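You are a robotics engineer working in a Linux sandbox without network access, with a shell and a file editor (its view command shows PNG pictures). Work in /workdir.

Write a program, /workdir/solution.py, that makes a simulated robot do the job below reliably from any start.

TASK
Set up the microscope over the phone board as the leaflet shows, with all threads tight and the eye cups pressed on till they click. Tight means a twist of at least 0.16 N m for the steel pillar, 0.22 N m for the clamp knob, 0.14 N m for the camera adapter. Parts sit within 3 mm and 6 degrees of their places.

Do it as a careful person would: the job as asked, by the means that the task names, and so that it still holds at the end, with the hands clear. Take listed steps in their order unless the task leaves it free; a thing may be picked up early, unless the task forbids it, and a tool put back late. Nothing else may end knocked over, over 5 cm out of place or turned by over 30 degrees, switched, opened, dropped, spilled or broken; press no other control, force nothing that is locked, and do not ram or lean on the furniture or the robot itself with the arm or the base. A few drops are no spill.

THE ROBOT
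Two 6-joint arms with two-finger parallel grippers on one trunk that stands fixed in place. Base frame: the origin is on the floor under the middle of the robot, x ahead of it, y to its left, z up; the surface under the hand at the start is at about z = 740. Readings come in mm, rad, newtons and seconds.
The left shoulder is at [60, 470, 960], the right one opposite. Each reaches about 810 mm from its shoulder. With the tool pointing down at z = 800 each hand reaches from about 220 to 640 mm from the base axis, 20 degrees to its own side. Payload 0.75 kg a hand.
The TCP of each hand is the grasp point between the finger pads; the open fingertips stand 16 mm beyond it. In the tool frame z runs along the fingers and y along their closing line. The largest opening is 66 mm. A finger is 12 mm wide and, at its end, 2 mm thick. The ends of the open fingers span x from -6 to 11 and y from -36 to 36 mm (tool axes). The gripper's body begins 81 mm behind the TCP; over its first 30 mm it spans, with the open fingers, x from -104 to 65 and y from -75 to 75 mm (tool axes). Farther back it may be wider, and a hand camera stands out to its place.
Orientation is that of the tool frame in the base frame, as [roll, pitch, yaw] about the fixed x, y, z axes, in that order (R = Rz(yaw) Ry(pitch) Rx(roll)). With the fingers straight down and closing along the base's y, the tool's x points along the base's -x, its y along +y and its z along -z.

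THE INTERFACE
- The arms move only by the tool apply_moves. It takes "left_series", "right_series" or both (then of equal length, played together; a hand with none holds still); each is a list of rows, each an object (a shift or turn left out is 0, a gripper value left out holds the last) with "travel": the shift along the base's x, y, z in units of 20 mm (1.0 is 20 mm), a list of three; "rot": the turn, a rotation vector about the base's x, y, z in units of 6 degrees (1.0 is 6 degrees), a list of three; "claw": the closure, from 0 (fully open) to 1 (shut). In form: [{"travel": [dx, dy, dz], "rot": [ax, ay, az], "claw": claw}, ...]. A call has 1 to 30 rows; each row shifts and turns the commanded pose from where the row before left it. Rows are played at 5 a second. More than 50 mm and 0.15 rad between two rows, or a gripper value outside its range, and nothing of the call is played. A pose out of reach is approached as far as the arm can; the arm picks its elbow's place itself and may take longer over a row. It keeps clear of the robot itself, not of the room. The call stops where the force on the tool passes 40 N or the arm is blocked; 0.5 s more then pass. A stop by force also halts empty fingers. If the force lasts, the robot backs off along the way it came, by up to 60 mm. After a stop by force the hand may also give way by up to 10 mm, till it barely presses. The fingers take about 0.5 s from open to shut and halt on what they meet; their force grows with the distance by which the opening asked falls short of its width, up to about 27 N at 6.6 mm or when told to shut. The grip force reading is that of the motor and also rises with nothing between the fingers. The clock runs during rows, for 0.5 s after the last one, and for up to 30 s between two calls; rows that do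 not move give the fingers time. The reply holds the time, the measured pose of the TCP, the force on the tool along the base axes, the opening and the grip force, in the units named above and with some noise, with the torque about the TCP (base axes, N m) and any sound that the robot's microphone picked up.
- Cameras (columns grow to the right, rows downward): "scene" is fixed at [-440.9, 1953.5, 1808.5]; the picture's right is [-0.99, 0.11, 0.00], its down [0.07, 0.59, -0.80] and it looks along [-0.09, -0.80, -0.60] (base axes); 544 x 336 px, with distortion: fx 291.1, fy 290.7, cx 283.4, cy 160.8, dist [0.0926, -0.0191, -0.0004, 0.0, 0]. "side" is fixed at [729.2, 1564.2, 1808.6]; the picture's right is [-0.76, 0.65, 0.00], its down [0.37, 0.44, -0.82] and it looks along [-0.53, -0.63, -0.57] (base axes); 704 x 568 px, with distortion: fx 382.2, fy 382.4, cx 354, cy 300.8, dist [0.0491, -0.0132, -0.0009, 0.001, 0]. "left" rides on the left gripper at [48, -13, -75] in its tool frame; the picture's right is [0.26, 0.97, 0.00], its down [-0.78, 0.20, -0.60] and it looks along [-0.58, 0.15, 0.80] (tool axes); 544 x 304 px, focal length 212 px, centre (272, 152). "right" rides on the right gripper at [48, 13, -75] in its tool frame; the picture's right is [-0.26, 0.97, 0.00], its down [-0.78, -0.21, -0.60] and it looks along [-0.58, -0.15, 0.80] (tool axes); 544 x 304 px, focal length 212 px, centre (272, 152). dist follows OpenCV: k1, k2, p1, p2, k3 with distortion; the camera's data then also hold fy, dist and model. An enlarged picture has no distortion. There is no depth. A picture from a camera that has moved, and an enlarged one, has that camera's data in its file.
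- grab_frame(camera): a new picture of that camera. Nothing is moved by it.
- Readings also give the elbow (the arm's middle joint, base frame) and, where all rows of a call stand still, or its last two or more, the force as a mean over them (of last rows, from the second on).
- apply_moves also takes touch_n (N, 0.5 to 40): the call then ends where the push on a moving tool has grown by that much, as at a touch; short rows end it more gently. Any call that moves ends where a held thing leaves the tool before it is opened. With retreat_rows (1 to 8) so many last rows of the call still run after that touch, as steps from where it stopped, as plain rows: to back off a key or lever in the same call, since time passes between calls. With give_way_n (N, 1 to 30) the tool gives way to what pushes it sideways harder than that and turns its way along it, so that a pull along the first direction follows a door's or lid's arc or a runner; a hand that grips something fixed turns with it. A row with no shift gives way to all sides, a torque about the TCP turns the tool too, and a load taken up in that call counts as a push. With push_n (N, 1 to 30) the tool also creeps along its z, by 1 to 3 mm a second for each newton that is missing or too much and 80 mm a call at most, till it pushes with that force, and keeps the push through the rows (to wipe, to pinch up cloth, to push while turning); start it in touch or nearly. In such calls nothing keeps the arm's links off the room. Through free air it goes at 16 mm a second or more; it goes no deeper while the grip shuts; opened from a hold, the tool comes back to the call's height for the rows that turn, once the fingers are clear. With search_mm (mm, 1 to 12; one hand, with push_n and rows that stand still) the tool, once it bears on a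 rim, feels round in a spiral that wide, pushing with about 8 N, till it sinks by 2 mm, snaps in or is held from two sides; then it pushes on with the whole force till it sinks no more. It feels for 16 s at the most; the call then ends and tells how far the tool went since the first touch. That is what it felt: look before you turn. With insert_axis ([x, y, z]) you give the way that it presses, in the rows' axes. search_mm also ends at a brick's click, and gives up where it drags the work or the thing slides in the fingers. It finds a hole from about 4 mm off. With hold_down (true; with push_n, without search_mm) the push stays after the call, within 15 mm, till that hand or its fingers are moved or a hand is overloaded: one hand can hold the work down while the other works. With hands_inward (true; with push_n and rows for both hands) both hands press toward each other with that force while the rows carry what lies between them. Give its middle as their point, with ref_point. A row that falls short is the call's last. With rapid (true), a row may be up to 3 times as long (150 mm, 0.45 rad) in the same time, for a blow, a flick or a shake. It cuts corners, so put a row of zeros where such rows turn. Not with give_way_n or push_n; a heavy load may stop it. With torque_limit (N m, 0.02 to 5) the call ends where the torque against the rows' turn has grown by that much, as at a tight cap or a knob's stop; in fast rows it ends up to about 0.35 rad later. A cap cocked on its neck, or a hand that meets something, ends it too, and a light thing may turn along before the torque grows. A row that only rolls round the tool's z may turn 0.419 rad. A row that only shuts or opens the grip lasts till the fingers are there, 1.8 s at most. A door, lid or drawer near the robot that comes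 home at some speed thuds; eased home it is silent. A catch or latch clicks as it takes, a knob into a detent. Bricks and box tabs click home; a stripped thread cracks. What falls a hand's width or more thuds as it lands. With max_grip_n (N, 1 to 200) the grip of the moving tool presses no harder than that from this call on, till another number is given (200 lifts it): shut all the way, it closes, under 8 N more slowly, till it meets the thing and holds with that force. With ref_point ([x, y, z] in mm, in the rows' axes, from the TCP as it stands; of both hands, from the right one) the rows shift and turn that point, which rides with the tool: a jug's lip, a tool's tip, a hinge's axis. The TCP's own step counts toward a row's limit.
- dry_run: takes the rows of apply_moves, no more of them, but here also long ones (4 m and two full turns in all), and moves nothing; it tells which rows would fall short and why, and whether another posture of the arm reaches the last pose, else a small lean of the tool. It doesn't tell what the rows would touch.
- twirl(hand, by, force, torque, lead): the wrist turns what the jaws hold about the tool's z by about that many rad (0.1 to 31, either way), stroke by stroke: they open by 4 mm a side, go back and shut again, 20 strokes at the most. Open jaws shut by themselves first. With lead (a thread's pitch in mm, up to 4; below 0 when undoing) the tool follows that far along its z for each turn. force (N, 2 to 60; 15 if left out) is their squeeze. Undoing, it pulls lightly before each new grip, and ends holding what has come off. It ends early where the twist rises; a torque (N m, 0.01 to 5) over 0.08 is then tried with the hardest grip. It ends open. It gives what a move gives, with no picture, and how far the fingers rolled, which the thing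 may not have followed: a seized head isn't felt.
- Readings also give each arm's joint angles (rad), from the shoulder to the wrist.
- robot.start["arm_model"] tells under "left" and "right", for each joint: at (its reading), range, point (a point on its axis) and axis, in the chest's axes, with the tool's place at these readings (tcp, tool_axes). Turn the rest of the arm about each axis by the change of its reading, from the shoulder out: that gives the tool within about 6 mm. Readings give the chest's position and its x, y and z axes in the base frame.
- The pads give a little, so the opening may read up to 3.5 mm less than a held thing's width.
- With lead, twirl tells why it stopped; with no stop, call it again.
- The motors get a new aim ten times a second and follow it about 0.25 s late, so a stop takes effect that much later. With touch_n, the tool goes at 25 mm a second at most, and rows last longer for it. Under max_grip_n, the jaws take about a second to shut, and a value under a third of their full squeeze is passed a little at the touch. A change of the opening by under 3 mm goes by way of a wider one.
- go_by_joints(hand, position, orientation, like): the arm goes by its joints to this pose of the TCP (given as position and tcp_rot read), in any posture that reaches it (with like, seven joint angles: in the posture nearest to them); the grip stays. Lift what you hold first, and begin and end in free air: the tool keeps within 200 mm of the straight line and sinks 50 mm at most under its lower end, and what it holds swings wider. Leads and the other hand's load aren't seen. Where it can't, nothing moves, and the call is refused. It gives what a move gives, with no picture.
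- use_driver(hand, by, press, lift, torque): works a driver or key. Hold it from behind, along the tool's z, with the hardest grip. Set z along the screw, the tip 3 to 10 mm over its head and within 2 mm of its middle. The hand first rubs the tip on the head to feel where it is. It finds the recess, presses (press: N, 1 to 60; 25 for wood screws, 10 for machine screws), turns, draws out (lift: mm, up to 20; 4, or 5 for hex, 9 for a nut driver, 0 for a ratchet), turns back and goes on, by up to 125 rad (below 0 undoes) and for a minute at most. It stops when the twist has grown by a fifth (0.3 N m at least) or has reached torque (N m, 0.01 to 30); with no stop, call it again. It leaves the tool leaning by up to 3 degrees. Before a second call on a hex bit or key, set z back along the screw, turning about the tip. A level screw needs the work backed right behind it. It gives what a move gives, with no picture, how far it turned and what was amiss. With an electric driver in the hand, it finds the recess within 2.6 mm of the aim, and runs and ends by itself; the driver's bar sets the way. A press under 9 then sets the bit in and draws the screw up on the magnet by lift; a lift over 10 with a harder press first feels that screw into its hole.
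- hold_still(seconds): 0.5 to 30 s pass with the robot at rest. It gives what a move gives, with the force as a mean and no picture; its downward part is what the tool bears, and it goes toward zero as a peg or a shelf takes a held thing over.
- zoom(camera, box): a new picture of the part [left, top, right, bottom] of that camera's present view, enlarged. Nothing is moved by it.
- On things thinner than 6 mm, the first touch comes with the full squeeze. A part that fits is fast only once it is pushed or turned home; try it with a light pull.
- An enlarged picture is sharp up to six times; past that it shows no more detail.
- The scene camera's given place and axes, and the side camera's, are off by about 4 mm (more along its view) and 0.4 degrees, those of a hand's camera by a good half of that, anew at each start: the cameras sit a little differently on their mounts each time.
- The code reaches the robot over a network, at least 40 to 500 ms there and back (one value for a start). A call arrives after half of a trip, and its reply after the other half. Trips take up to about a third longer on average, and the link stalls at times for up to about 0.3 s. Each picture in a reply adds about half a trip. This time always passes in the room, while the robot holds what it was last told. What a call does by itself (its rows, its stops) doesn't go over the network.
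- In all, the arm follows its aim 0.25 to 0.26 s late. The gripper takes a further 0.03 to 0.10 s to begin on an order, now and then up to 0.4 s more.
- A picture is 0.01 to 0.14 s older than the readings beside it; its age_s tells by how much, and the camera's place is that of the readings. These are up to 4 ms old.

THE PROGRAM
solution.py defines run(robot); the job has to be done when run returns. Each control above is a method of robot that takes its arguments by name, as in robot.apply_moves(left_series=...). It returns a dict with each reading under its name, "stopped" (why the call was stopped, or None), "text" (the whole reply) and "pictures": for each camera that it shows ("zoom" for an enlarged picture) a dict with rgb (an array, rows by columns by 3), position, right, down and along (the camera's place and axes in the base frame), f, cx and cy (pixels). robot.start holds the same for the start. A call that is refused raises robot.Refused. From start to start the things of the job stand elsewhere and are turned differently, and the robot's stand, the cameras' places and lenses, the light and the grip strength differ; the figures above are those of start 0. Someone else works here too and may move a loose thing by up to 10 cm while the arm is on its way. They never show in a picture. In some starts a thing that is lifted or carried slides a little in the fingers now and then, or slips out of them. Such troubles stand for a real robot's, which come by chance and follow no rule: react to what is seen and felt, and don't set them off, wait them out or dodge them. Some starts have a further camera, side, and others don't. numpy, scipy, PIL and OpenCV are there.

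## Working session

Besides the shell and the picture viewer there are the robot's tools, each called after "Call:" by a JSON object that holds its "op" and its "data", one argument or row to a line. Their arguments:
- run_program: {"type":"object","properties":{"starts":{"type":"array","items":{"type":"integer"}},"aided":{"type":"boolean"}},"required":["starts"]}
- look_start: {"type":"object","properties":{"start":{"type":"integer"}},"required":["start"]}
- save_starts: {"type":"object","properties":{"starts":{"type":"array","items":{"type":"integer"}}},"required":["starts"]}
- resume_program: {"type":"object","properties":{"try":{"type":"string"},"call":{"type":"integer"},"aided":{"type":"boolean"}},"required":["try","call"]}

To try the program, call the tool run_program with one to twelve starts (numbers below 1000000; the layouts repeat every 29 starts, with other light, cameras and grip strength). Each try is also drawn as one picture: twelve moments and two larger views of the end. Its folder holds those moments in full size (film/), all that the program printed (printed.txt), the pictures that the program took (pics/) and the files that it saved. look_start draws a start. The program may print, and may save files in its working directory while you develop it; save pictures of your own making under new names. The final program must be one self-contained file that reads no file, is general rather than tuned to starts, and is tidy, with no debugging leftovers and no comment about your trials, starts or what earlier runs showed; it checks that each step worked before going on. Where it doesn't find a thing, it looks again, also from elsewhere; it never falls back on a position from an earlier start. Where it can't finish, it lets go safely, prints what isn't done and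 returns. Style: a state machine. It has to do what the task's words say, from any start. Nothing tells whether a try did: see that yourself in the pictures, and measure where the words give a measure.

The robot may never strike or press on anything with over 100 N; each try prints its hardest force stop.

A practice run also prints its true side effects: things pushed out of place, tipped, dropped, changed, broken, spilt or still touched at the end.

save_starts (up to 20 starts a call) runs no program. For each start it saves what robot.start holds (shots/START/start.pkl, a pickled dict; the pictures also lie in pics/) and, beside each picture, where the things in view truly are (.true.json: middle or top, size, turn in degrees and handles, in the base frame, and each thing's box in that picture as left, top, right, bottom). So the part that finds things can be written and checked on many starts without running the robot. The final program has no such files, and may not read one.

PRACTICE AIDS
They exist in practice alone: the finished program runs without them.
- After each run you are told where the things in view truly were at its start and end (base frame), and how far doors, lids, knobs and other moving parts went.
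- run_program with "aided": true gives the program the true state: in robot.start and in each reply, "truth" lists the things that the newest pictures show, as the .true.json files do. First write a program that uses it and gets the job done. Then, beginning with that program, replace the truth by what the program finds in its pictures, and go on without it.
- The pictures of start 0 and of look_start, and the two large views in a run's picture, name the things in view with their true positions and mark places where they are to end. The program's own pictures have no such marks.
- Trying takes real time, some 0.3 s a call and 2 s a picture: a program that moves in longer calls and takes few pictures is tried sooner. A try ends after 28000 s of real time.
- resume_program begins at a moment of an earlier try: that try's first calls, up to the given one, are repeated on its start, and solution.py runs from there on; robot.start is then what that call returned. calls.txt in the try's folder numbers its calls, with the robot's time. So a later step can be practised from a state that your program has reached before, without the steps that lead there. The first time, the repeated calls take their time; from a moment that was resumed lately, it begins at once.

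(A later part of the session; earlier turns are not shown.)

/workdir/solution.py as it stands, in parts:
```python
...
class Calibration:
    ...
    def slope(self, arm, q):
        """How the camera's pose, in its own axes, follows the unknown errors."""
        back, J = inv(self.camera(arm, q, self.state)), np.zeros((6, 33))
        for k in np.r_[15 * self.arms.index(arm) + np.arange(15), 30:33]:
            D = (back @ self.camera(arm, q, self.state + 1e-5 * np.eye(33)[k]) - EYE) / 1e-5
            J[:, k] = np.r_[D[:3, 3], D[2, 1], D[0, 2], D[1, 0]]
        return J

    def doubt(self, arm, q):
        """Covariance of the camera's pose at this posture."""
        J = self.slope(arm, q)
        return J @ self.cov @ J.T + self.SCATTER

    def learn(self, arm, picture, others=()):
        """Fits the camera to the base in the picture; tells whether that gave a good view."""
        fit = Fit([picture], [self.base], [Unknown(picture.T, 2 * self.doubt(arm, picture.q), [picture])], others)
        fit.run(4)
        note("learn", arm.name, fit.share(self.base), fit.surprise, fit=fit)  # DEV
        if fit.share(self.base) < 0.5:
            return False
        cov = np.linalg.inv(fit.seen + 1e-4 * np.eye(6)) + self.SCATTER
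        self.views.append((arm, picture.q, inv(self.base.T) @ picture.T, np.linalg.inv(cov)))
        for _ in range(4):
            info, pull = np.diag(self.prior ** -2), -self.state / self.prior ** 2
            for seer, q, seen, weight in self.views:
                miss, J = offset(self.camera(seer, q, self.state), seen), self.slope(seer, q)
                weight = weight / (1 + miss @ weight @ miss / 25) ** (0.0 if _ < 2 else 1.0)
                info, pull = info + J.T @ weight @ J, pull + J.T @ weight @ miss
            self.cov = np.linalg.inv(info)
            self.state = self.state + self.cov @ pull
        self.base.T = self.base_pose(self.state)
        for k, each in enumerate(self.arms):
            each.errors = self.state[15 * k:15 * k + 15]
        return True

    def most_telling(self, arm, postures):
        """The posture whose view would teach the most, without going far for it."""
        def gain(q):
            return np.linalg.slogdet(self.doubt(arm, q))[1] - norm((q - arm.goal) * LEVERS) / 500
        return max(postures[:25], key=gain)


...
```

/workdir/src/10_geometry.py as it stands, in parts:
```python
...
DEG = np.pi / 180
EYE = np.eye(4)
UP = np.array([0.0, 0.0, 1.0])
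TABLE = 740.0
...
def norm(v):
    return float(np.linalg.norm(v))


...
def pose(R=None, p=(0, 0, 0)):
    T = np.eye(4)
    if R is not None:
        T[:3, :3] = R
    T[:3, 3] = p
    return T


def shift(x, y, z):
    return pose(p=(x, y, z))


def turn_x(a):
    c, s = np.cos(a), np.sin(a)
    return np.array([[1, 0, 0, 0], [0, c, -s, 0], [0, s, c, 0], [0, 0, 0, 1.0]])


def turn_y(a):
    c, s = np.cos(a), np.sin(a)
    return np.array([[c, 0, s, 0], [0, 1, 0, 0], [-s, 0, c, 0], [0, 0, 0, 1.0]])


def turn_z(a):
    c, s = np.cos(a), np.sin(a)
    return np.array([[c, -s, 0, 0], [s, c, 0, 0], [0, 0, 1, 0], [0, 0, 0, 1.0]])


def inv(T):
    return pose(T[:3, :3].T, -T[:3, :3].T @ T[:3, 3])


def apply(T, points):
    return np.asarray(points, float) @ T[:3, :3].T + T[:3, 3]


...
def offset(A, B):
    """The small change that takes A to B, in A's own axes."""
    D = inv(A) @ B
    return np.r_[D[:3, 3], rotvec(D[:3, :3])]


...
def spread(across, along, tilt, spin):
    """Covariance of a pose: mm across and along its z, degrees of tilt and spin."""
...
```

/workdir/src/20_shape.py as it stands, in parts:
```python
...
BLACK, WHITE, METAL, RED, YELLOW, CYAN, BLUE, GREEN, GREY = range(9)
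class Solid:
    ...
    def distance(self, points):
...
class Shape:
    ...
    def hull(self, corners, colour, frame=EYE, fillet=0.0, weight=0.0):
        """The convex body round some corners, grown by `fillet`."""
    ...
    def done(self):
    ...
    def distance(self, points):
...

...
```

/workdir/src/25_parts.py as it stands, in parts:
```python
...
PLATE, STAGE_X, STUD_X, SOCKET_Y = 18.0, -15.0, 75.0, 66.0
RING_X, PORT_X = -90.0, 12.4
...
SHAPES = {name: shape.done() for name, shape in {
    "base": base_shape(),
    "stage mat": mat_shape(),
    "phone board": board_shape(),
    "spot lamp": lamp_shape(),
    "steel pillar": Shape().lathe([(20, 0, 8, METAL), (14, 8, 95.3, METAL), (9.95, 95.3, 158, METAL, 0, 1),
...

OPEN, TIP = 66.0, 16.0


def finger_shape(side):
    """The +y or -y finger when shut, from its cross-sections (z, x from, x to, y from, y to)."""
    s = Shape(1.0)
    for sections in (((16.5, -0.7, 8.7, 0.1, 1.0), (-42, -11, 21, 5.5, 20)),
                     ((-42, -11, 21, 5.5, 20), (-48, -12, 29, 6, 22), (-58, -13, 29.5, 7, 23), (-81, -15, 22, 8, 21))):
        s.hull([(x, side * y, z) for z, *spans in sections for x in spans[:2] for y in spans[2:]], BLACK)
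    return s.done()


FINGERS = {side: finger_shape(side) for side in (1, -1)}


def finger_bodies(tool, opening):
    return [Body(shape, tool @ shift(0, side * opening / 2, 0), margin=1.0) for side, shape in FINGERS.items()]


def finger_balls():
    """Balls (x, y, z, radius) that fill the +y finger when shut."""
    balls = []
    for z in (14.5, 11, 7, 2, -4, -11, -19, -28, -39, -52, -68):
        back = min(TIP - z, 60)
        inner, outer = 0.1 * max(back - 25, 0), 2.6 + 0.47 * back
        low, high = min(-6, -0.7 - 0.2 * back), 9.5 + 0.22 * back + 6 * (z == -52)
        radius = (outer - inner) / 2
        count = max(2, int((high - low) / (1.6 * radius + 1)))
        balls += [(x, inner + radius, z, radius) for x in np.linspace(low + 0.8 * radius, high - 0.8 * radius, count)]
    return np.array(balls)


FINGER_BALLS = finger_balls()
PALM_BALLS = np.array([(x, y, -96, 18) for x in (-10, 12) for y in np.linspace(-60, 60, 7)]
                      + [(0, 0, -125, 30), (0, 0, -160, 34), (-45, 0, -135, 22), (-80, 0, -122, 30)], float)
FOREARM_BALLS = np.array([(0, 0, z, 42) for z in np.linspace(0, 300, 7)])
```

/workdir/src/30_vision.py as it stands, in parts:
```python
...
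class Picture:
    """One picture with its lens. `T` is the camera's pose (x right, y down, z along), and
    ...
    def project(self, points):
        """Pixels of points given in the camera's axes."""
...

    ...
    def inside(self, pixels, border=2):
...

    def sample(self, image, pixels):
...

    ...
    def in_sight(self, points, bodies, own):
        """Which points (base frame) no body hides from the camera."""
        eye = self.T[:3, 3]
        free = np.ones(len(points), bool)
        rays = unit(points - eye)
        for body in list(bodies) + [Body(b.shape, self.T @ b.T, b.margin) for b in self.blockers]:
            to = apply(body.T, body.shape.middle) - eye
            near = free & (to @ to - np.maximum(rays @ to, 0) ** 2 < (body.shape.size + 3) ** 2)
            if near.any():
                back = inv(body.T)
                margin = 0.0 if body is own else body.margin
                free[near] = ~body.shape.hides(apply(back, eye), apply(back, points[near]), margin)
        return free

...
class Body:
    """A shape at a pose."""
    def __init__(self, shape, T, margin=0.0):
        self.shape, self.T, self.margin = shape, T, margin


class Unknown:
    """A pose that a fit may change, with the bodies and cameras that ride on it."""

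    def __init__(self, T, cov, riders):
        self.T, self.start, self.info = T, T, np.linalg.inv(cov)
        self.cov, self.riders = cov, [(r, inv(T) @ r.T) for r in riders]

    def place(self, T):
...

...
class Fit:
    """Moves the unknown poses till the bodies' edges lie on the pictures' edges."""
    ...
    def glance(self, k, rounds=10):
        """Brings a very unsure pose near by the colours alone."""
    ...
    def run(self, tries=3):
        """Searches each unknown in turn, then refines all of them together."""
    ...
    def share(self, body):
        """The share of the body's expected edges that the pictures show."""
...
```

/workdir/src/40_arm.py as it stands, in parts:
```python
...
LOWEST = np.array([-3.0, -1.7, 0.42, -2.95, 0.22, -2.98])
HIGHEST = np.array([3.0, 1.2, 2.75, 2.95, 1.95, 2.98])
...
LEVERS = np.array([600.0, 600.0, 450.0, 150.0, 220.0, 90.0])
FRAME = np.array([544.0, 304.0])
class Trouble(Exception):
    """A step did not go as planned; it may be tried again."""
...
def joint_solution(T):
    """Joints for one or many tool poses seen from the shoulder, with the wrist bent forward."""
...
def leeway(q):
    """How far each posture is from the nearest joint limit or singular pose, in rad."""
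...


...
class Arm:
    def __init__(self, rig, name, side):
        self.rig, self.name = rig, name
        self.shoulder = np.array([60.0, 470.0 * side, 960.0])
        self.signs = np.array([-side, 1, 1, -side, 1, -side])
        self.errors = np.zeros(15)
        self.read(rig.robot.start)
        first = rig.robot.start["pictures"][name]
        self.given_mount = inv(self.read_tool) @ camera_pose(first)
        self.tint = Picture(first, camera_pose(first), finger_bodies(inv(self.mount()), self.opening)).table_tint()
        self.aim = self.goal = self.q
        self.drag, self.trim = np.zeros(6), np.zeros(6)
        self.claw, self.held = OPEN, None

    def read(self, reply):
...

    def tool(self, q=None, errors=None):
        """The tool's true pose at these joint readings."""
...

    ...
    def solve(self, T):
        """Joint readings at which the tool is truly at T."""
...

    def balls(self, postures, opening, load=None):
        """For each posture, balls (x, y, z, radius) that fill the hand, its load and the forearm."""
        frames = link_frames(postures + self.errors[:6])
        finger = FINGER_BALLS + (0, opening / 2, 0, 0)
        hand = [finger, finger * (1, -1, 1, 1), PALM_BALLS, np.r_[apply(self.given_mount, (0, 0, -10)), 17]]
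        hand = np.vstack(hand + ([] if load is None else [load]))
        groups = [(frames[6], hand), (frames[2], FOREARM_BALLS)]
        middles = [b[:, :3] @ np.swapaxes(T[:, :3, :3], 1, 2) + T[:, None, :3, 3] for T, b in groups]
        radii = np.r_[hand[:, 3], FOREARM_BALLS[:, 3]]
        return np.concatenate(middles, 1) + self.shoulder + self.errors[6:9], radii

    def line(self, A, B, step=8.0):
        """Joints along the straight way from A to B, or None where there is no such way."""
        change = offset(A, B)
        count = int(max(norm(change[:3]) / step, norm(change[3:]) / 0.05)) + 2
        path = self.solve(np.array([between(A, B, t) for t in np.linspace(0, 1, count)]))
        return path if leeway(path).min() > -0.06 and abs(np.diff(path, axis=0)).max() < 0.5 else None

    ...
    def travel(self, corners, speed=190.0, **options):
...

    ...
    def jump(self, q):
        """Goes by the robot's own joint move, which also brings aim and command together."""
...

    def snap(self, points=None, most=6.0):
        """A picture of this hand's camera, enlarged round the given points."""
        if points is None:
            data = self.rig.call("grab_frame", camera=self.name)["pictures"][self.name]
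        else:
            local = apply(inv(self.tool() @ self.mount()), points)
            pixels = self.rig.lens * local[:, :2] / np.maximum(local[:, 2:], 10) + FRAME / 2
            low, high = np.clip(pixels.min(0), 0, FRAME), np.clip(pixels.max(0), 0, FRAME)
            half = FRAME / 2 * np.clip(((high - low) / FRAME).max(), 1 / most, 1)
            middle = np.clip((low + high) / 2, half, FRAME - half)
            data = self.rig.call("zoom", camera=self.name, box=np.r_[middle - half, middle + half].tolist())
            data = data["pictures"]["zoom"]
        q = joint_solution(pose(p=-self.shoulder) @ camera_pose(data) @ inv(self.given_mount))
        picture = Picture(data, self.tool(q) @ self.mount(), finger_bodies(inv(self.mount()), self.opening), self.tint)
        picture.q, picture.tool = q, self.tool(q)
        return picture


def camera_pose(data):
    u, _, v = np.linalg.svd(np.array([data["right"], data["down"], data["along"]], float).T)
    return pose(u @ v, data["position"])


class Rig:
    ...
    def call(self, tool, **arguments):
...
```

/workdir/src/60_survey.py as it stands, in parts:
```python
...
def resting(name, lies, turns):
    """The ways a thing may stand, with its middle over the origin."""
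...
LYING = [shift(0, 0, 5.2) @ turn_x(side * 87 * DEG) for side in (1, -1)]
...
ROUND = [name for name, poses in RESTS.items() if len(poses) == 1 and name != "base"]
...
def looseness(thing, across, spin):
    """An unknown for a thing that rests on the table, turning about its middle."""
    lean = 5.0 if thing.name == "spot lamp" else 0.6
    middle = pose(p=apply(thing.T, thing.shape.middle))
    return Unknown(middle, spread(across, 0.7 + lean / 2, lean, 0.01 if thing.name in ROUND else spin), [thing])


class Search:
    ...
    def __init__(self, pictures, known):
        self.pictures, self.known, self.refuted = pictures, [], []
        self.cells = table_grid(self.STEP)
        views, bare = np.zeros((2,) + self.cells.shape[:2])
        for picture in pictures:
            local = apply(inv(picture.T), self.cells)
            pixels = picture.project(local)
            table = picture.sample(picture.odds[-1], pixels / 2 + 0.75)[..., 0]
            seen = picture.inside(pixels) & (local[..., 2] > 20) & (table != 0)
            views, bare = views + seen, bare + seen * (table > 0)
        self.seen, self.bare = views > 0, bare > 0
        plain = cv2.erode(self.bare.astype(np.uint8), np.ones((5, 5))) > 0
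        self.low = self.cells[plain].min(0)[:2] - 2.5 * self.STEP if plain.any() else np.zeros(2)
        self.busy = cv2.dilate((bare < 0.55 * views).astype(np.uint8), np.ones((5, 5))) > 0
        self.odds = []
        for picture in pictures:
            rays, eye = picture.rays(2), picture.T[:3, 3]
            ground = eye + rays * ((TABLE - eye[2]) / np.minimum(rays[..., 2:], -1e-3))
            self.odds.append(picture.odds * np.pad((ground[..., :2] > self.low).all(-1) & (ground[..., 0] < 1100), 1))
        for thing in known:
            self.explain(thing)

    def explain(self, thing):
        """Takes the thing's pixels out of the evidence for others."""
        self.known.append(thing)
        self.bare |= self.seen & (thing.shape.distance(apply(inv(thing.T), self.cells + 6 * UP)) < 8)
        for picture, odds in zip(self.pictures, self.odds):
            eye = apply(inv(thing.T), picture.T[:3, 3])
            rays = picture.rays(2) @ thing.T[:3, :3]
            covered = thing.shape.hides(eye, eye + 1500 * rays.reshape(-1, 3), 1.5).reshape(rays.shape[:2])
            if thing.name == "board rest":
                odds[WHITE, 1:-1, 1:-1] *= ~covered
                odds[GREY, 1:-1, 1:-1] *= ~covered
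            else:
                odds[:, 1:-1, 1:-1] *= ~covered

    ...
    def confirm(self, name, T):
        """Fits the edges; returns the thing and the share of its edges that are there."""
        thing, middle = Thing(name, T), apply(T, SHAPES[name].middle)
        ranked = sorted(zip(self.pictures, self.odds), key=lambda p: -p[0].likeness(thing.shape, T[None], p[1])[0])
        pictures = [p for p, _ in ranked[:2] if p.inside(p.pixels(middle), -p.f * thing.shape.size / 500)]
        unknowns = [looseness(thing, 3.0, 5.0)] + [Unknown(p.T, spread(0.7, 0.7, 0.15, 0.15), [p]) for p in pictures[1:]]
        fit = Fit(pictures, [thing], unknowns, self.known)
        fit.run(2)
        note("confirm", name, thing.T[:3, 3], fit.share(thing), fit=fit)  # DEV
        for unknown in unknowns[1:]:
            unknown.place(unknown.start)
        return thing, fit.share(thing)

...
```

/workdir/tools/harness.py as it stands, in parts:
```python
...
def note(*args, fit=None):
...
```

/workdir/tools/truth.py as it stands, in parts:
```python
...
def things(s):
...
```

View /tmp/m.png

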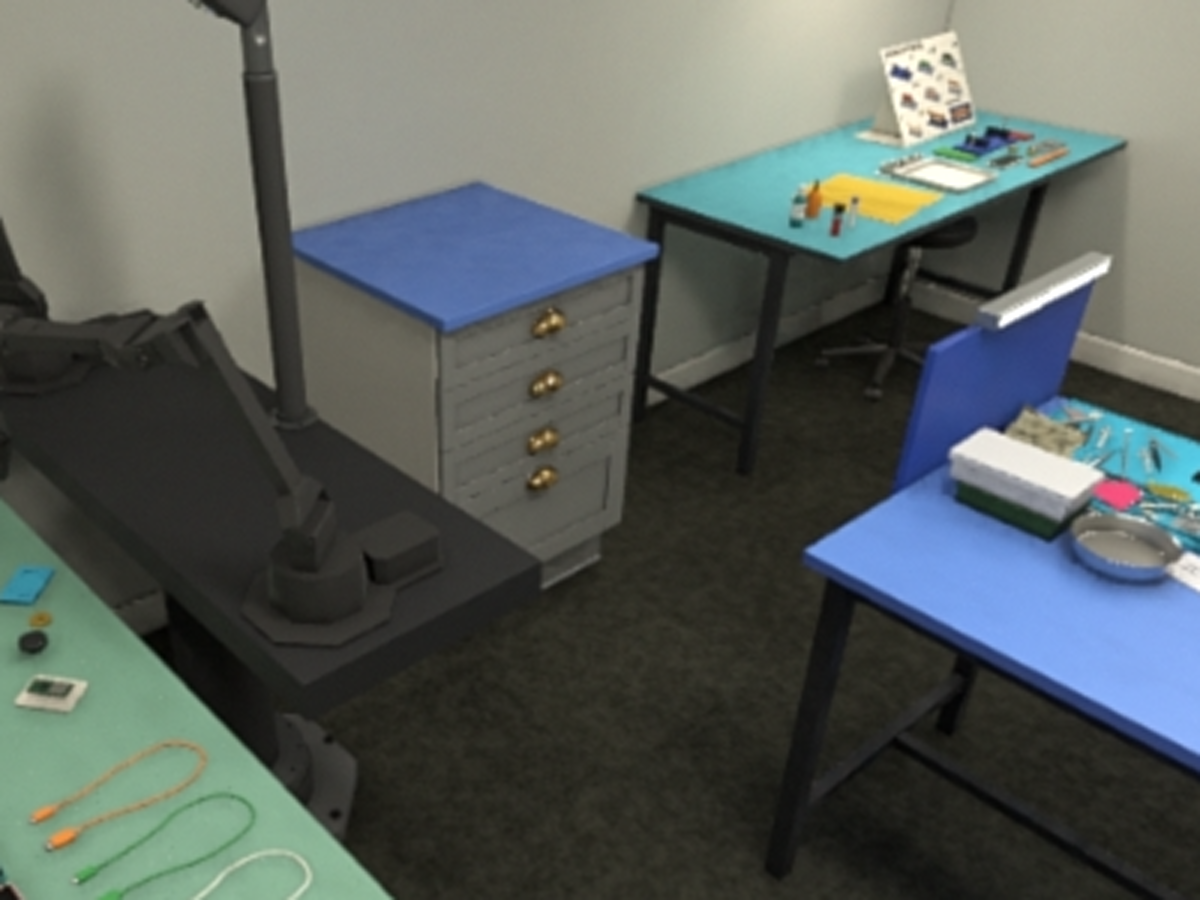

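```bash
cd /workdir; python3 - <<'E'
p='src/25_parts.py'; s=open(p).read()
a=s.index('OPEN, TIP =')
s=s[:a]+'''OPEN, TIP = 66.0, 16.0
FINGER_SECTIONS = [(TIP, -1.3, 8.6, 0, 1.3), (-16, -12.3, 14.9, 2.8, 15.9), (-42, -21, 21, 5.1, 24),
                   (-48, -21, 29, 6, 23), (-58, -21, 29.5, 7, 23), (-81, -21, 22, 8, 21)]


def finger_shape(side):
    """The +y or -y finger when shut, from its cross-sections (z, x from, x to, y from, y to).
    Only the three edges of its end that a camera sees against the table are kept."""
    s = Shape(1.0)
    for sections, weight in ((FINGER_SECTIONS[:2], 1), (FINGER_SECTIONS[1:3], 0), (FINGER_SECTIONS[2:], 0)):
        s.hull([(x, side * y, z) for z, *spans in sections for x in spans[:2] for y in spans[2:]], BLACK, weight=weight)
    edges = s.done().edges
    x, y, z = ((edges[:, 6:9] + edges[:, 9:12]) * (1, side, 1)).T
    s.edges = edges[(edges[:, 2] > -15.5) & (((y < -0.5) & ((z > 0.7) | (x < -0.5))) | ((y > 0.5) & (x > 0.5)))]
    return s


FINGERS = {side: finger_shape(side) for side in (1, -1)}


def finger_bodies(tool, opening):
    return [Body(shape, tool @ shift(0, side * opening / 2, 0), margin=1.0) for side, shape in FINGERS.items()]


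def finger_balls():
    """Balls (x, y, z, radius) that fill the +y finger when shut."""
    balls, sections = [], np.array(FINGER_SECTIONS[::-1])
    for z in (14.8, 11.5, 7, 1, -6, -14, -24, -36, -50, -68):
        low, high, inner, outer = (np.interp(z, sections[:, 0], column) for column in sections.T[1:])
        radius = (outer - inner) / 2 + 0.2
        count = max(2, int((high - low) / (2 * radius + 2) + 0.8))
        balls += [(x, inner + radius, z, radius) for x in np.linspace(low + 0.8 * radius, high - 0.8 * radius, count)]
    return np.array(balls)


FINGER_BALLS = finger_balls()
PALM_BALLS = np.array([(x, y, -96, 21) for x in (-10, 12) for y in np.linspace(-60, 60, 7)]
                      + [(0, 0, -125, 33), (0, 0, -160, 37), (-45, 0, -135, 25), (-80, 0, -122, 33)], float)
FOREARM_BALLS = np.array([(0, 0, z, 45) for z in np.linspace(0, 300, 7)])
'''
open(p,'w').write(s)
p='src/40_arm.py'; s=open(p).read()
s=s.replace("(0, 0, -10)), 17]","(0, 0, -10)), 21]")
s=s.replace('''    def line(self, A, B, step=8.0):''','''    def camera(self, q=None):
        return self.tool(q) @ self.mount()

    def line(self, A, B, step=8.0):''')
s=s.replace("inv(self.tool() @ self.mount())","inv(self.camera())").replace("Picture(data, self.tool(q) @ self.mount(),","Picture(data, self.camera(q),")
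a=s.index('    def snap('); b=s.index('def camera_pose')
s=s[:a]+'''    def snap(self, points=None, box=None):
        """A picture of this hand's camera, enlarged round the given points or to a box of pixels."""
        if points is not None:
            local = apply(inv(self.camera()), points)
            pixels = self.rig.lens * local[:, :2] / np.maximum(local[:, 2:], 10) + FRAME / 2
            low, high = np.clip(pixels.min(0), 0, FRAME), np.clip(pixels.max(0), 0, FRAME)
            half = FRAME / 2 * np.clip(((high - low) / FRAME).max(), 0.2, 1)
            middle = np.clip((low + high) / 2, half, FRAME - half)
            box = np.r_[middle - half, middle + half].tolist()
        if box is None:
            data = self.rig.call("grab_frame", camera=self.name)["pictures"][self.name]
        else:
            data = self.rig.call("zoom", camera=self.name, box=box)["pictures"]["zoom"]
        q = joint_solution(pose(p=-self.shoulder) @ camera_pose(data) @ inv(self.given_mount))
        picture = Picture(data, self.camera(q), finger_bodies(inv(self.mount()), self.opening), self.tint)
        picture.q, picture.tool = q, self.tool(q)
        return picture


'''+s[b:]
open(p,'w').write(s)
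p='src/30_vision.py'; s=open(p).read()
s=s.replace('''        self.shape, self.T, self.margin = shape, T, margin
''','''        self.shape, self.T, self.margin = shape, T, margin

    @property
    def middle(self):
        return apply(self.T, self.shape.middle)

    def corners(self, margin=0.0):
        return apply(self.T, list(itertools.product(*zip(self.shape.low - margin, self.shape.high + margin))))
''')
s=s.replace("to = apply(body.T, body.shape.middle) - eye","to = body.middle - eye")
open(p,'w').write(s)
E
cat > src/50_scene.py <<'E'


# --------------------------------------------------------------------------
# The scene: what stands where, and ways through it
# --------------------------------------------------------------------------

class Thing(Body):
    """A part of the kit or another known thing. Once mounted, it has the pose `seat` on its `host`."""

    def __init__(self, name, T):
        super().__init__(SHAPES[name], T)
        self.name, self.host, self.seat = name, None, None

    def chain(self):
        return [self] + (self.host.chain() if self.host else [])


def block(low, high, T=EYE):
    """A space that the arms keep out of."""
    return Body(Shape(1e4).box(low, high, GREY).done(), T)


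class Scene:
    FAR = 50.0

    def __init__(self):
        self.things, self.blocks = [], []
        self.trunk = block((-300, -560, 0), (185, 560, 835))
        self.random = np.random.default_rng(1)

    def named(self, name):
        return [thing for thing in self.things if thing.name == name]

    def mount(self, thing, host, seat):
        thing.host, thing.seat = host, seat
        for each in sorted(self.things, key=lambda t: len(t.chain())):
            if each.host:
                each.T = each.host.T @ each.seat

    def obstacles(self, *without):
        return [self.trunk] + self.blocks + [t for t in self.things if not any(t is w for w in without)]

    def gaps(self, middles, radii, bodies):
        """The least distance of each row of balls to the table and to each of the bodies."""
        radii = np.broadcast_to(radii, middles.shape[:-1])
        gaps = [(middles[..., 2] - radii).min(-1) - TABLE]
        low, high = middles.min((0, 1)) - radii.max() - self.FAR, middles.max((0, 1)) + radii.max() + self.FAR
        for body in bodies:
            if norm(body.middle - np.clip(body.middle, low, high)) < body.shape.size:
                near = ((middles - body.middle) ** 2).sum(-1) < (body.shape.size + radii + self.FAR) ** 2
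                gap = np.full(radii.shape, self.FAR)
                gap[near] = body.shape.distance(apply(inv(body.T), middles[near])) - radii[near]
                gaps.append(gap.min(-1))
        return np.minimum(gaps, self.FAR)

    def room(self, arm, postures, opening=None):
        """For each posture, the free space round the arm and what it holds."""
        load = arm.held and arm.held.balls()
        middles, radii = arm.balls(np.atleast_2d(postures), arm.opening if opening is None else opening, load)
        return self.gaps(middles, radii, self.obstacles(arm.held and arm.held.thing)).min(0)

    def route(self, arm, target, opening=None, margin=22.0):
        """Corners of a free way in joint space from where the arm is to the target."""
        start, opening = arm.goal, max(arm.opening, opening or 0)
        ends = np.array([start, target])
        tight = self.room(arm, ends, opening) - 1.5

        def length(a, b):
            return np.linalg.norm((a - b) * LEVERS, axis=-1)

        def free(a, b):
            way = np.linspace(a, b, int(length(a, b) / 12) + 2)
            need = np.minimum((tight + 0.12 * length(way[:, None], ends)).min(1), margin)
            return all((self.room(arm, way[part], opening) > need[part]).all()
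                       for part in (slice(2, None, 6), slice(None)) if len(way[part]))

        def near(q, reach):
            steps = self.random.normal(size=(14, 6)) * (0.4, 0.4, 0.5, 0.5, 0.5, 0.5) + (0, -0.7, 0, 0, 0, 0)
            return [v for v in np.clip(q + reach * steps, LOWEST + 0.1, HIGHEST - 0.1) if free(q, v)]

        if free(start, target):
            return [target]
        firsts, lasts, tried = [start], [target], {(0, 0)}
        for reach in (0.15, 0.3, 0.5, 0.8, 0.3, 1.1):
            firsts, lasts = firsts + near(start, reach), lasts + near(target, reach)
            pairs = sorted(set(itertools.product(range(len(firsts)), range(len(lasts)))) - tried,
                           key=lambda p: (length(start, firsts[p[0]]) + length(firsts[p[0]], lasts[p[1]])
                                          + length(lasts[p[1]], target)))
            for i, j in pairs[::max(1, len(pairs) // 40)]:
                tried.add((i, j))
                if free(firsts[i], lasts[j]):
                    return [firsts[i]] * (i > 0) + [lasts[j]] * (j > 0) + [target]
        raise Trouble(f"there is no free way for the {arm.name} arm")

    def go(self, arm, target, opening=None):
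        """Takes the arm to a posture, once the other one is out of the way."""
        for other in arm.rig.arms:
            if other is not arm:
                self.park(other)
        arm.parked = False
        arm.travel(self.route(arm, target, opening), opening=opening)

    def park(self, arm):
        if not arm.parked:
            arm.travel(self.route(arm, arm.home))
            arm.jump(arm.home)
            arm.parked = True

    def viewpoints(self, arm, point, near, far, opening, slant=50 * DEG, above=8 * DEG, margin=22.0):
        """Free postures from which the hand's camera has the point a little above its picture's middle."""
        count, draw = 4000, self.random.uniform
        angles = np.c_[draw(-np.pi, np.pi, count), np.pi - slant * np.sqrt(draw(0, 1, count)), draw(-np.pi, np.pi, count)]
        cameras = np.tile(EYE, (count, 1, 1))
        cameras[:, :3, :3] = Rotation.from_euler("ZYZ", angles).as_matrix()
        cameras[:, :3, 3] = point - cameras[:, :3, 2] * draw(near, far, (count, 1))
        postures = arm.solve(cameras @ turn_x(-above) @ inv(arm.mount()))
        postures = postures[(leeway(postures) > 0.2) & (abs(postures[:, 3]) < 1.9) & (postures[:, 4] < 1.7)][:400]
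        return postures[self.room(arm, postures, opening) > margin] if len(postures) else postures
E
cat > src/55_calibration.py <<'E'


# --------------------------------------------------------------------------
# Calibration: the readings are off by degrees, so each arm learns its errors
# from views of its own fingers and of the fixed base
# --------------------------------------------------------------------------

class Calibration:
    ARM_SPREAD = np.r_[0.02, 0.015, 0.02, 0.06, 0.06, 0.06, [4.0] * 3, [2.0] * 3, [0.3 * DEG] * 3]
    SCATTER = spread(0.35, 0.35, 0.12, 0.12)

    def __init__(self, rig, base):
        self.arms, self.base, self.first_guess, self.views = rig.arms, base, base.T, []
        self.prior = np.r_[self.ARM_SPREAD, self.ARM_SPREAD, 40.0, 40.0, 8 * DEG]
        self.state, self.cov = np.zeros(33), np.diag(self.prior ** 2)

    def base_pose(self, state):
        return self.first_guess @ shift(*state[30:32], 0) @ turn_z(state[32])

    def camera(self, arm, q, state):
        """The camera's pose as seen from the base, or from the tool if q is None."""
        errors = state[15 * self.arms.index(arm):][:15]
        return (EYE if q is None else inv(self.base_pose(state)) @ arm.tool(q, errors)) @ arm.mount(errors)

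    def slope(self, arm, q):
        """How the camera's pose, in its own axes, follows the unknown errors."""
        back, J = inv(self.camera(arm, q, self.state)), np.zeros((6, 33))
        for k in np.r_[15 * self.arms.index(arm) + np.arange(15), 30:33]:
            D = (back @ self.camera(arm, q, self.state + 1e-5 * np.eye(33)[k]) - EYE) / 1e-5
            J[:, k] = np.r_[D[:3, 3], D[2, 1], D[0, 2], D[1, 0]]
        return J

    def doubt(self, arm, q):
        """Covariance of the camera's pose at this posture."""
        J = self.slope(arm, q)
        return J @ self.cov @ J.T + self.SCATTER

    def learn_fingers(self, arm, picture):
        """Fits the camera to the ends of its own open fingers; tells whether they were seen well."""
        picture.T, picture.blockers, fingers = arm.given_mount, [], finger_bodies(EYE, arm.opening)
        fit = Fit([picture], fingers, [Unknown(picture.T, spread(2.5, 2.5, 0.3, 0.3), [picture])])
        fit.run()
        note("fingers", arm.name, fit.share(fingers[0]), fit.share(fingers[1]), offset(arm.given_mount, picture.T), fit=fit)  # DEV
        good = min(fit.share(finger) for finger in fingers) > 0.6
        if good:
            self.add(arm, None, picture.T, fit.seen, spread(0.15, 0.2, 0.05, 0.05))
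        return good

    def learn(self, arm, picture, others=()):
        """Fits the camera to the base in the picture; tells whether that gave a good view."""
        unknown = Unknown(picture.T, 2 * self.doubt(arm, picture.q) + spread(2, 2, 0.4, 0.4), [picture])
        fit = Fit([picture], [self.base], [unknown], others)
        fit.glance(0)
        fit.run(4)
        note("learn", arm.name, fit.share(self.base), fit.surprise, fit=fit)  # DEV
        good = fit.share(self.base) > 0.62 and fit.support[id(self.base)][0] > 60
        if good:
            self.add(arm, picture.q, inv(self.base.T) @ picture.T, fit.seen, self.SCATTER)
        return good

    def add(self, arm, q, seen, sharpness, scatter):
        self.views.append((arm, q, seen, np.linalg.inv(np.linalg.inv(sharpness + 1e-4 * np.eye(6)) + scatter)))
        for robust in (0, 0, 1, 1):
            info, pull = np.diag(self.prior ** -2), -self.state / self.prior ** 2
            for seer, q, seen, weight in self.views:
                miss, J = offset(self.camera(seer, q, self.state), seen), self.slope(seer, q)
                weight = weight / (1 + robust * miss @ weight @ miss / 25)
                info, pull = info + J.T @ weight @ J, pull + J.T @ weight @ miss
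            self.cov = np.linalg.inv(info)
            self.state = self.state + self.cov @ pull
        self.base.T = self.base_pose(self.state)
        for k, each in enumerate(self.arms):
            each.errors = self.state[15 * k:15 * k + 15]

    def count(self, arm, fingers=False):
        return sum(seer is arm and (q is None) == fingers for seer, q, _, _ in self.views)

    def most_telling(self, arm, postures):
        """The posture whose view would teach the most, without going far for it."""
        def gain(q):
            return np.linalg.slogdet(self.doubt(arm, q))[1] - norm((q - arm.goal) * LEVERS) / 500
        return max(postures[:25], key=gain)
E
python3 - <<'E'
p='/workdir/src/40_arm.py'; s=open(p).read()
s=s.replace('''        self.claw, self.held = OPEN, None
''','''        self.claw, self.held, self.parked = OPEN, None, False
        self.home = self.solve(shift(300, 430 * side, 1080) @ turn_y(np.pi))
''')
open(p,'w').write(s)
p='/workdir/src/60_survey.py'; s=open(p).read()
s=s.replace("middle = pose(p=apply(thing.T, thing.shape.middle))\n    return Unknown(middle, spread(across, 0.7 + lean / 2, lean, 0.01 if thing.name in ROUND else spin), [thing])",
"spin = 0.01 if thing.name in ROUND else spin\n    return Unknown(pose(p=thing.middle), spread(across, 0.7 + lean / 2, lean, spin), [thing])")
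s=s.replace('''        thing, middle = Thing(name, T), apply(T, SHAPES[name].middle)
''','''        thing = Thing(name, T)
''').replace("p.pixels(middle)","p.pixels(thing.middle)")
a=s.index('        views, bare = np.zeros'); b=s.index('        self.seen, self.bare = ')
s=s[:a]+'        views, bare = self.votes([picture.odds for picture in pictures])\n'+s[b:]
s=s.replace('''    def explain(self, thing):''','''    def votes(self, odds):
        """For each cell, how many pictures show it, and how many show it as bare table."""
        views, bare = np.zeros((2,) + self.cells.shape[:2])
        for picture, planes in zip(self.pictures, odds):
            local = apply(inv(picture.T), self.cells)
            pixels = picture.project(local)
            table = picture.sample(planes[-1], pixels / 2 + 0.75)[..., 0]
            seen = picture.inside(pixels) & (local[..., 2] > 20) & (table != 0)
            views, bare = views + seen, bare + seen * (table > 0)
        return views, bare

    def strange(self):
        """The cells that are neither bare nor explained."""
        views, bare = self.votes(self.odds)
        return cv2.morphologyEx(((views > 0) & (bare == 0)).astype(np.uint8), cv2.MORPH_OPEN, np.ones((3, 3)))

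    def blocks(self):
        """The wall beside the table, and low blocks over whatever else lies on it."""
        found = [block((-200, self.low[1] - 200, 0), (1200, self.low[1] + 3, 1600))]
        for x, y, wide, high, area in cv2.connectedComponentsWithStats(self.strange())[2][1:]:
            if area * self.STEP ** 2 > 2500 and area > 0.4 * wide * high:
                found.append(block(self.cells[y, x], self.cells[y + high - 1, x + wide - 1] + 45 * UP))
        return found

    def explain(self, thing):''')
open(p,'w').write(s)
E
cat > src/70_plan.py <<'E'


# --------------------------------------------------------------------------
# Planning: how to hold each part, and by which stops it gets to its place
# --------------------------------------------------------------------------

class Hold:
    """A way to hold a part: the tool's pose in the part's frame, and the width between the pads."""

    def __init__(self, point, bite, width, azimuth, tilt):
        pad = (3.6 + 3 * np.sign(tilt) * (bite < 3), 0, TIP - bite)
        self.T = shift(*point) @ turn_z(azimuth * DEG) @ turn_y((180 - tilt) * DEG) @ shift(*-np.array(pad))
        self.pad, self.width, self.tilt = shift(*pad), width, tilt
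        self.opening = min(OPEN, width + 18)
        self.cost = (tilt / (25 if bite < 3 else 70)) ** 2 + 0.6 * (tilt < 0)


def holds(name, *ways):
    """Those of the given ways at which the hand fits round the part."""
    every = [Hold(point, bite, width, azimuth, tilt) for point, bite, width, azimuths, tilts in ways
             for azimuth in azimuths for tilt in tilts]

    def fits(hold):
        finger = FINGER_BALLS + (0, hold.width / 2 + 0.6, 0, 0)
        balls = np.vstack([finger, finger * (1, -1, 1, 1), PALM_BALLS, (48, 0, -80, 28)])
        return (SHAPES[name].distance(apply(hold.T, balls[:, :3])) > balls[:, 3]).all()
    return [hold for hold in every if fits(hold)]


TILTS, STEEP = (-40, -25, -12, 0, 12, 22, 32, 42), (-35, -20, 0, 15, 25, 35, 45, 55)
HOLDS = {name: holds(name, *ways) for name, ways in {
    "stage mat": [((0, 0, 3), 1.5, 56, [90], TILTS)],
    "phone board": [((0, 0, 1.4), 1.2, 26, [90, 270], TILTS)],
    "spot lamp": [((0, 0, 35), 4, 13.8, range(0, 360, 30), (-90, -70, -55, -45, -35, 35, 45, 55, 70, 90))],
    "steel pillar": [((0, 0, 70), 10, 28, [0], (35, 45, 55)), ((0, 0, 125), 9, 19.9, [0], STEEP)],
    "red collar": [((0, 0, 12), 7, 36, [0], STEEP)],
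    "focus arm": [((0, 0, 24), 9, 36, [-30, -15, 0, 15, 30, 150, 165, 180, 195, 210], TILTS)],
    "brass washer": [((0, 0, 2.2), 1.3, 32, [0], TILTS)],
    "clamp knob": [((0, 0, 15.5), 5, 39.6, [0], STEEP)],
    "microscope head": [((14, 0, 80), 10, 55.2, [0, 180], TILTS), ((PORT_X, 0, 103.5), 4, 25.8, range(0, 360, 30), TILTS)],
    "camera adapter": [((0, 0, 19), 8, 30, [0], STEEP)],
    "blue camera": [((0, 0, 34), 8, 38, [0], STEEP)],
    "eyepiece": [((0, 0, 33), 7, 30, [0], STEEP)],
    "eye cup": [((0, 0, 12), 3.5, 36, [0], TILTS)],
}.items()}
SPIN = 15 * DEG
BACK = 45.0


def symmetries(name):
    turns = np.arange(24) * SPIN if name in ROUND else [0, np.pi] if name == "stage mat" else [0]
    return np.array([turn_z(a) for a in turns])


class Place:
    """Where a part may rest: on the table, or on a host from which it comes free `rise` mm higher."""

    def __init__(self, seat, host=None, rise=0.0, twist=0.0, click=False):
        self.seat, self.host, self.rise, self.twist, self.click = seat, host, rise, twist, click

    @property
    def T(self):
        return self.host.T @ self.seat if self.host else self.seat

    def lifted(self, height):
        """The change of pose that draws a part off this place."""
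        return pose(p=height * (self.T[:3, 2] if self.host else UP))


class Leg:
    """One carry. `pick` and `put` are the turns about its own axis at which the part is met."""

    def __init__(self, thing, arm, hold, source, pick, target, put):
        self.thing, self.arm, self.hold = thing, arm, hold
        self.source, self.pick, self.target, self.put = source, pick, target, put


class Planner:
    STOP = 5.0

    def __init__(self, rig, scene):
        self.arms, self.scene, self.failures = rig.arms, scene, []

    def awkwardness(self, arm, thing, tools, opening):
        """A cost for each row of tool poses; infinite where one is out of reach or in the way of something."""
        q = arm.solve(tools)
        free = leeway(q).min(1)
        cost = np.where((free > 0.06) & (abs(np.diff(q, axis=1)).max((1, 2)) < 1.3), 4 * np.exp(-abs(free) / 0.13), np.inf)
        good = np.isfinite(cost)
        if good.any():
            gaps = self.scene.gaps(*arm.balls(q[good].reshape(-1, 6), opening), self.scene.obstacles(thing))
            gaps = gaps.reshape(len(gaps), good.sum(), -1).min(2)
            cost[good] += np.where(gaps > -0.3, 3 * np.exp(-abs(gaps) / 6), np.inf).sum(0)
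        for failed, T in self.failures:
            cost += 6 * (failed is arm) * (abs(tools[:, 0] - T) * (1, 1, 1, 0.015) < 0.3).all((1, 2))
        return cost

    def costs(self, thing, place):
        """The cost of meeting the part at a place, for each arm, hold and symmetry."""
        options, turns = HOLDS[thing.name], symmetries(thing.name)
        tools = place.T @ turns @ np.array([hold.T for hold in options])[:, None]
        tools = np.stack([tools @ shift(0, 0, -BACK), tools, place.lifted(place.rise + 25) @ tools], 2)
        costs = np.zeros((len(self.arms),) + tools.shape[:2])
        for opening in {hold.opening for hold in options}:
            same = np.array([hold.opening == opening for hold in options])
            for k, arm in enumerate(self.arms):
                cost = self.awkwardness(arm, thing, tools[same].reshape(-1, 3, 4, 4), opening)
                costs[k, same] = cost.reshape(-1, len(turns))
        return costs

    @staticmethod
    def sweeps(costs):
        """For each spin, how many steps the hand can turn clockwise from it."""
        free, steps = np.ones(costs.shape, bool), np.zeros(costs.shape, int)
        for k in range(1, 13):
            free &= np.roll(costs, k, -1) < 5
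            steps += free
        return steps

    def stops(self, thing, bare):
        """Places where the part may be put down on its way."""
        radius = np.linalg.norm(thing.shape.patches[:, :3] - thing.shape.middle, axis=1).max()
        radius = radius if thing.name not in ROUND else thing.shape.high[0]
        others = self.scene.obstacles(thing)
        balls = bare[:, None] + np.arange(15, thing.shape.high[2] + 30, 30)[:, None] * UP
        room = self.scene.gaps(balls, radius, others)[1:].min(0, initial=Scene.FAR)
        reach = np.max([np.linalg.norm(bare - arm.shoulder, axis=1) for arm in self.arms[:1]], axis=0)
        merit = np.minimum(room, 45) - 0.2 * abs(reach - 560) - 0.5 * np.maximum(290 - bare[:, 0], 0)
        merit[room < 14] = -np.inf
        lying = pose(thing.T[:3, :3]) if thing.name == "spot lamp" and not thing.host else EYE
        side = int(lying[2, 1] < 0)
        rest = LYING[side] if thing.name == "spot lamp" else EYE
        turns = [0] if thing.name in ROUND else range(0, 180 if thing.name == "stage mat" else 360, 30)
        places = []
        while len(places) < 12 * len(turns) and merit.max(initial=-np.inf) > -np.inf:
            spot = bare[merit.argmax()]
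            merit[np.linalg.norm(bare - spot, axis=1) < 55] = -np.inf
            places += [Place(pose(p=spot) @ T) for T in resting(thing.name, [rest], turns)]
        if thing.name == "spot lamp":
            base = self.scene.named("base")[0]
            for y in (SOCKET_Y, -SOCKET_Y):
                seat = shift(STAGE_X, y, PLATE)
                if not any(t.host is base and t is not thing and norm(t.seat[:3, 3] - seat[:3, 3]) < 5
                           for t in self.scene.things):
                    places += [Place(seat @ turn_z(a * np.pi / 2), base, 16) for a in range(4)]
        return places

    def plan(self, thing, source, target, bare):
        """The first leg of the cheapest way from the source to the target."""
        own = np.array([hold.cost for hold in HOLDS[thing.name]]) + np.array([[0.0], [0.3]])
        at_source, at_target = self.costs(thing, source), self.costs(thing, target)
        at_target[1] += 2
        if target.twist:
            steps = self.sweeps(at_target)
            at_target += np.where(steps < 3, np.inf, 0.4 * (12 - steps))
        places, costs = [target], [at_target]
        if (at_source.min(2) + at_target.min(2) + own).min() > (at_target.min(2) + own).min() + self.STOP + 2:
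            places += self.stops(thing, bare)
            costs += [self.costs(thing, place) + 2.0 * bool(place.host) for place in places[1:]]
        least = np.array([cost.min(2) for cost in costs]).reshape(len(places), -1)
        hops = np.array([(row + least + own.ravel()).min(1) for row in least]) + self.STOP
        onward = np.r_[0, np.full(len(places) - 1, np.inf)]
        for _ in range(3):
            onward = np.minimum(onward, (hops + onward).min(1))
        totals = (at_source.min(2) + own).ravel() + least + onward[:, None]
        if not np.isfinite(totals.min()):
            raise Trouble(f"no way was found to bring the {thing.name} to its place")
        stop, way = np.unravel_index(totals.argmin(), totals.shape)
        k, h = np.unravel_index(way, own.shape)
        turns = symmetries(thing.name)
        note("plan", thing.name, self.arms[k].name, "tilt", HOLDS[thing.name][h].tilt, "hold", h, "total", totals.min(), "pick", at_source[k, h].min(), "put", costs[stop][k, h].min(), "stop", stop, places[stop].T[:3, 3])  # DEV
        return Leg(thing, self.arms[k], HOLDS[thing.name][h], source, turns[at_source[k, h].argmin()],
                   places[stop], turns[costs[stop][k, h].argmin()])
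E
cat > /tmp/t10.py <<'E'
import sys; sys.path.insert(0,'/workdir/tools')
from data import *
from truth import things
print({k:len(v) for k,v in HOLDS.items()})
def truth_scene(n):
    sc=Scene(); T=things(n)
    b=[t for t in T if t['name'] in('base','microscope base','stand base')]
    return T
print(set(t['name'] for n in range(20) for t in things(n)))
print(json.load(open(glob.glob('/workdir/shots/0/pics/*scene*.true.json')[0])).keys()) if 0 else 0
import json; d=json.load(open(glob.glob('/workdir/shots/0/pics/*side*.true.json')[0])); print({k:(v if k!='things' else len(v)) for k,v in d.items()})
E
python3 /tmp/t10.py
```

```text
{'stage mat': 8, 'phone board': 16, 'spot lamp': 92, 'steel pillar': 11, 'red collar': 8, 'focus arm': 41, 'brass washer': 8, 'clamp knob': 8, 'microscope head': 100, 'camera adapter': 8, 'blue camera': 8, 'eyepiece': 8, 'eye cup': 8}
{'focus arm', 'stage mat', 'phone board', 'microscope head', 'lamp holder', 'camera adapter', 'clamp knob', 'red collar', 'eye cup', 'parts board', 'eyepiece', 'spot lamp', 'brass washer', 'steel pillar', 'blue camera'}
{'time_s': 0.0, 'things': 16}
```

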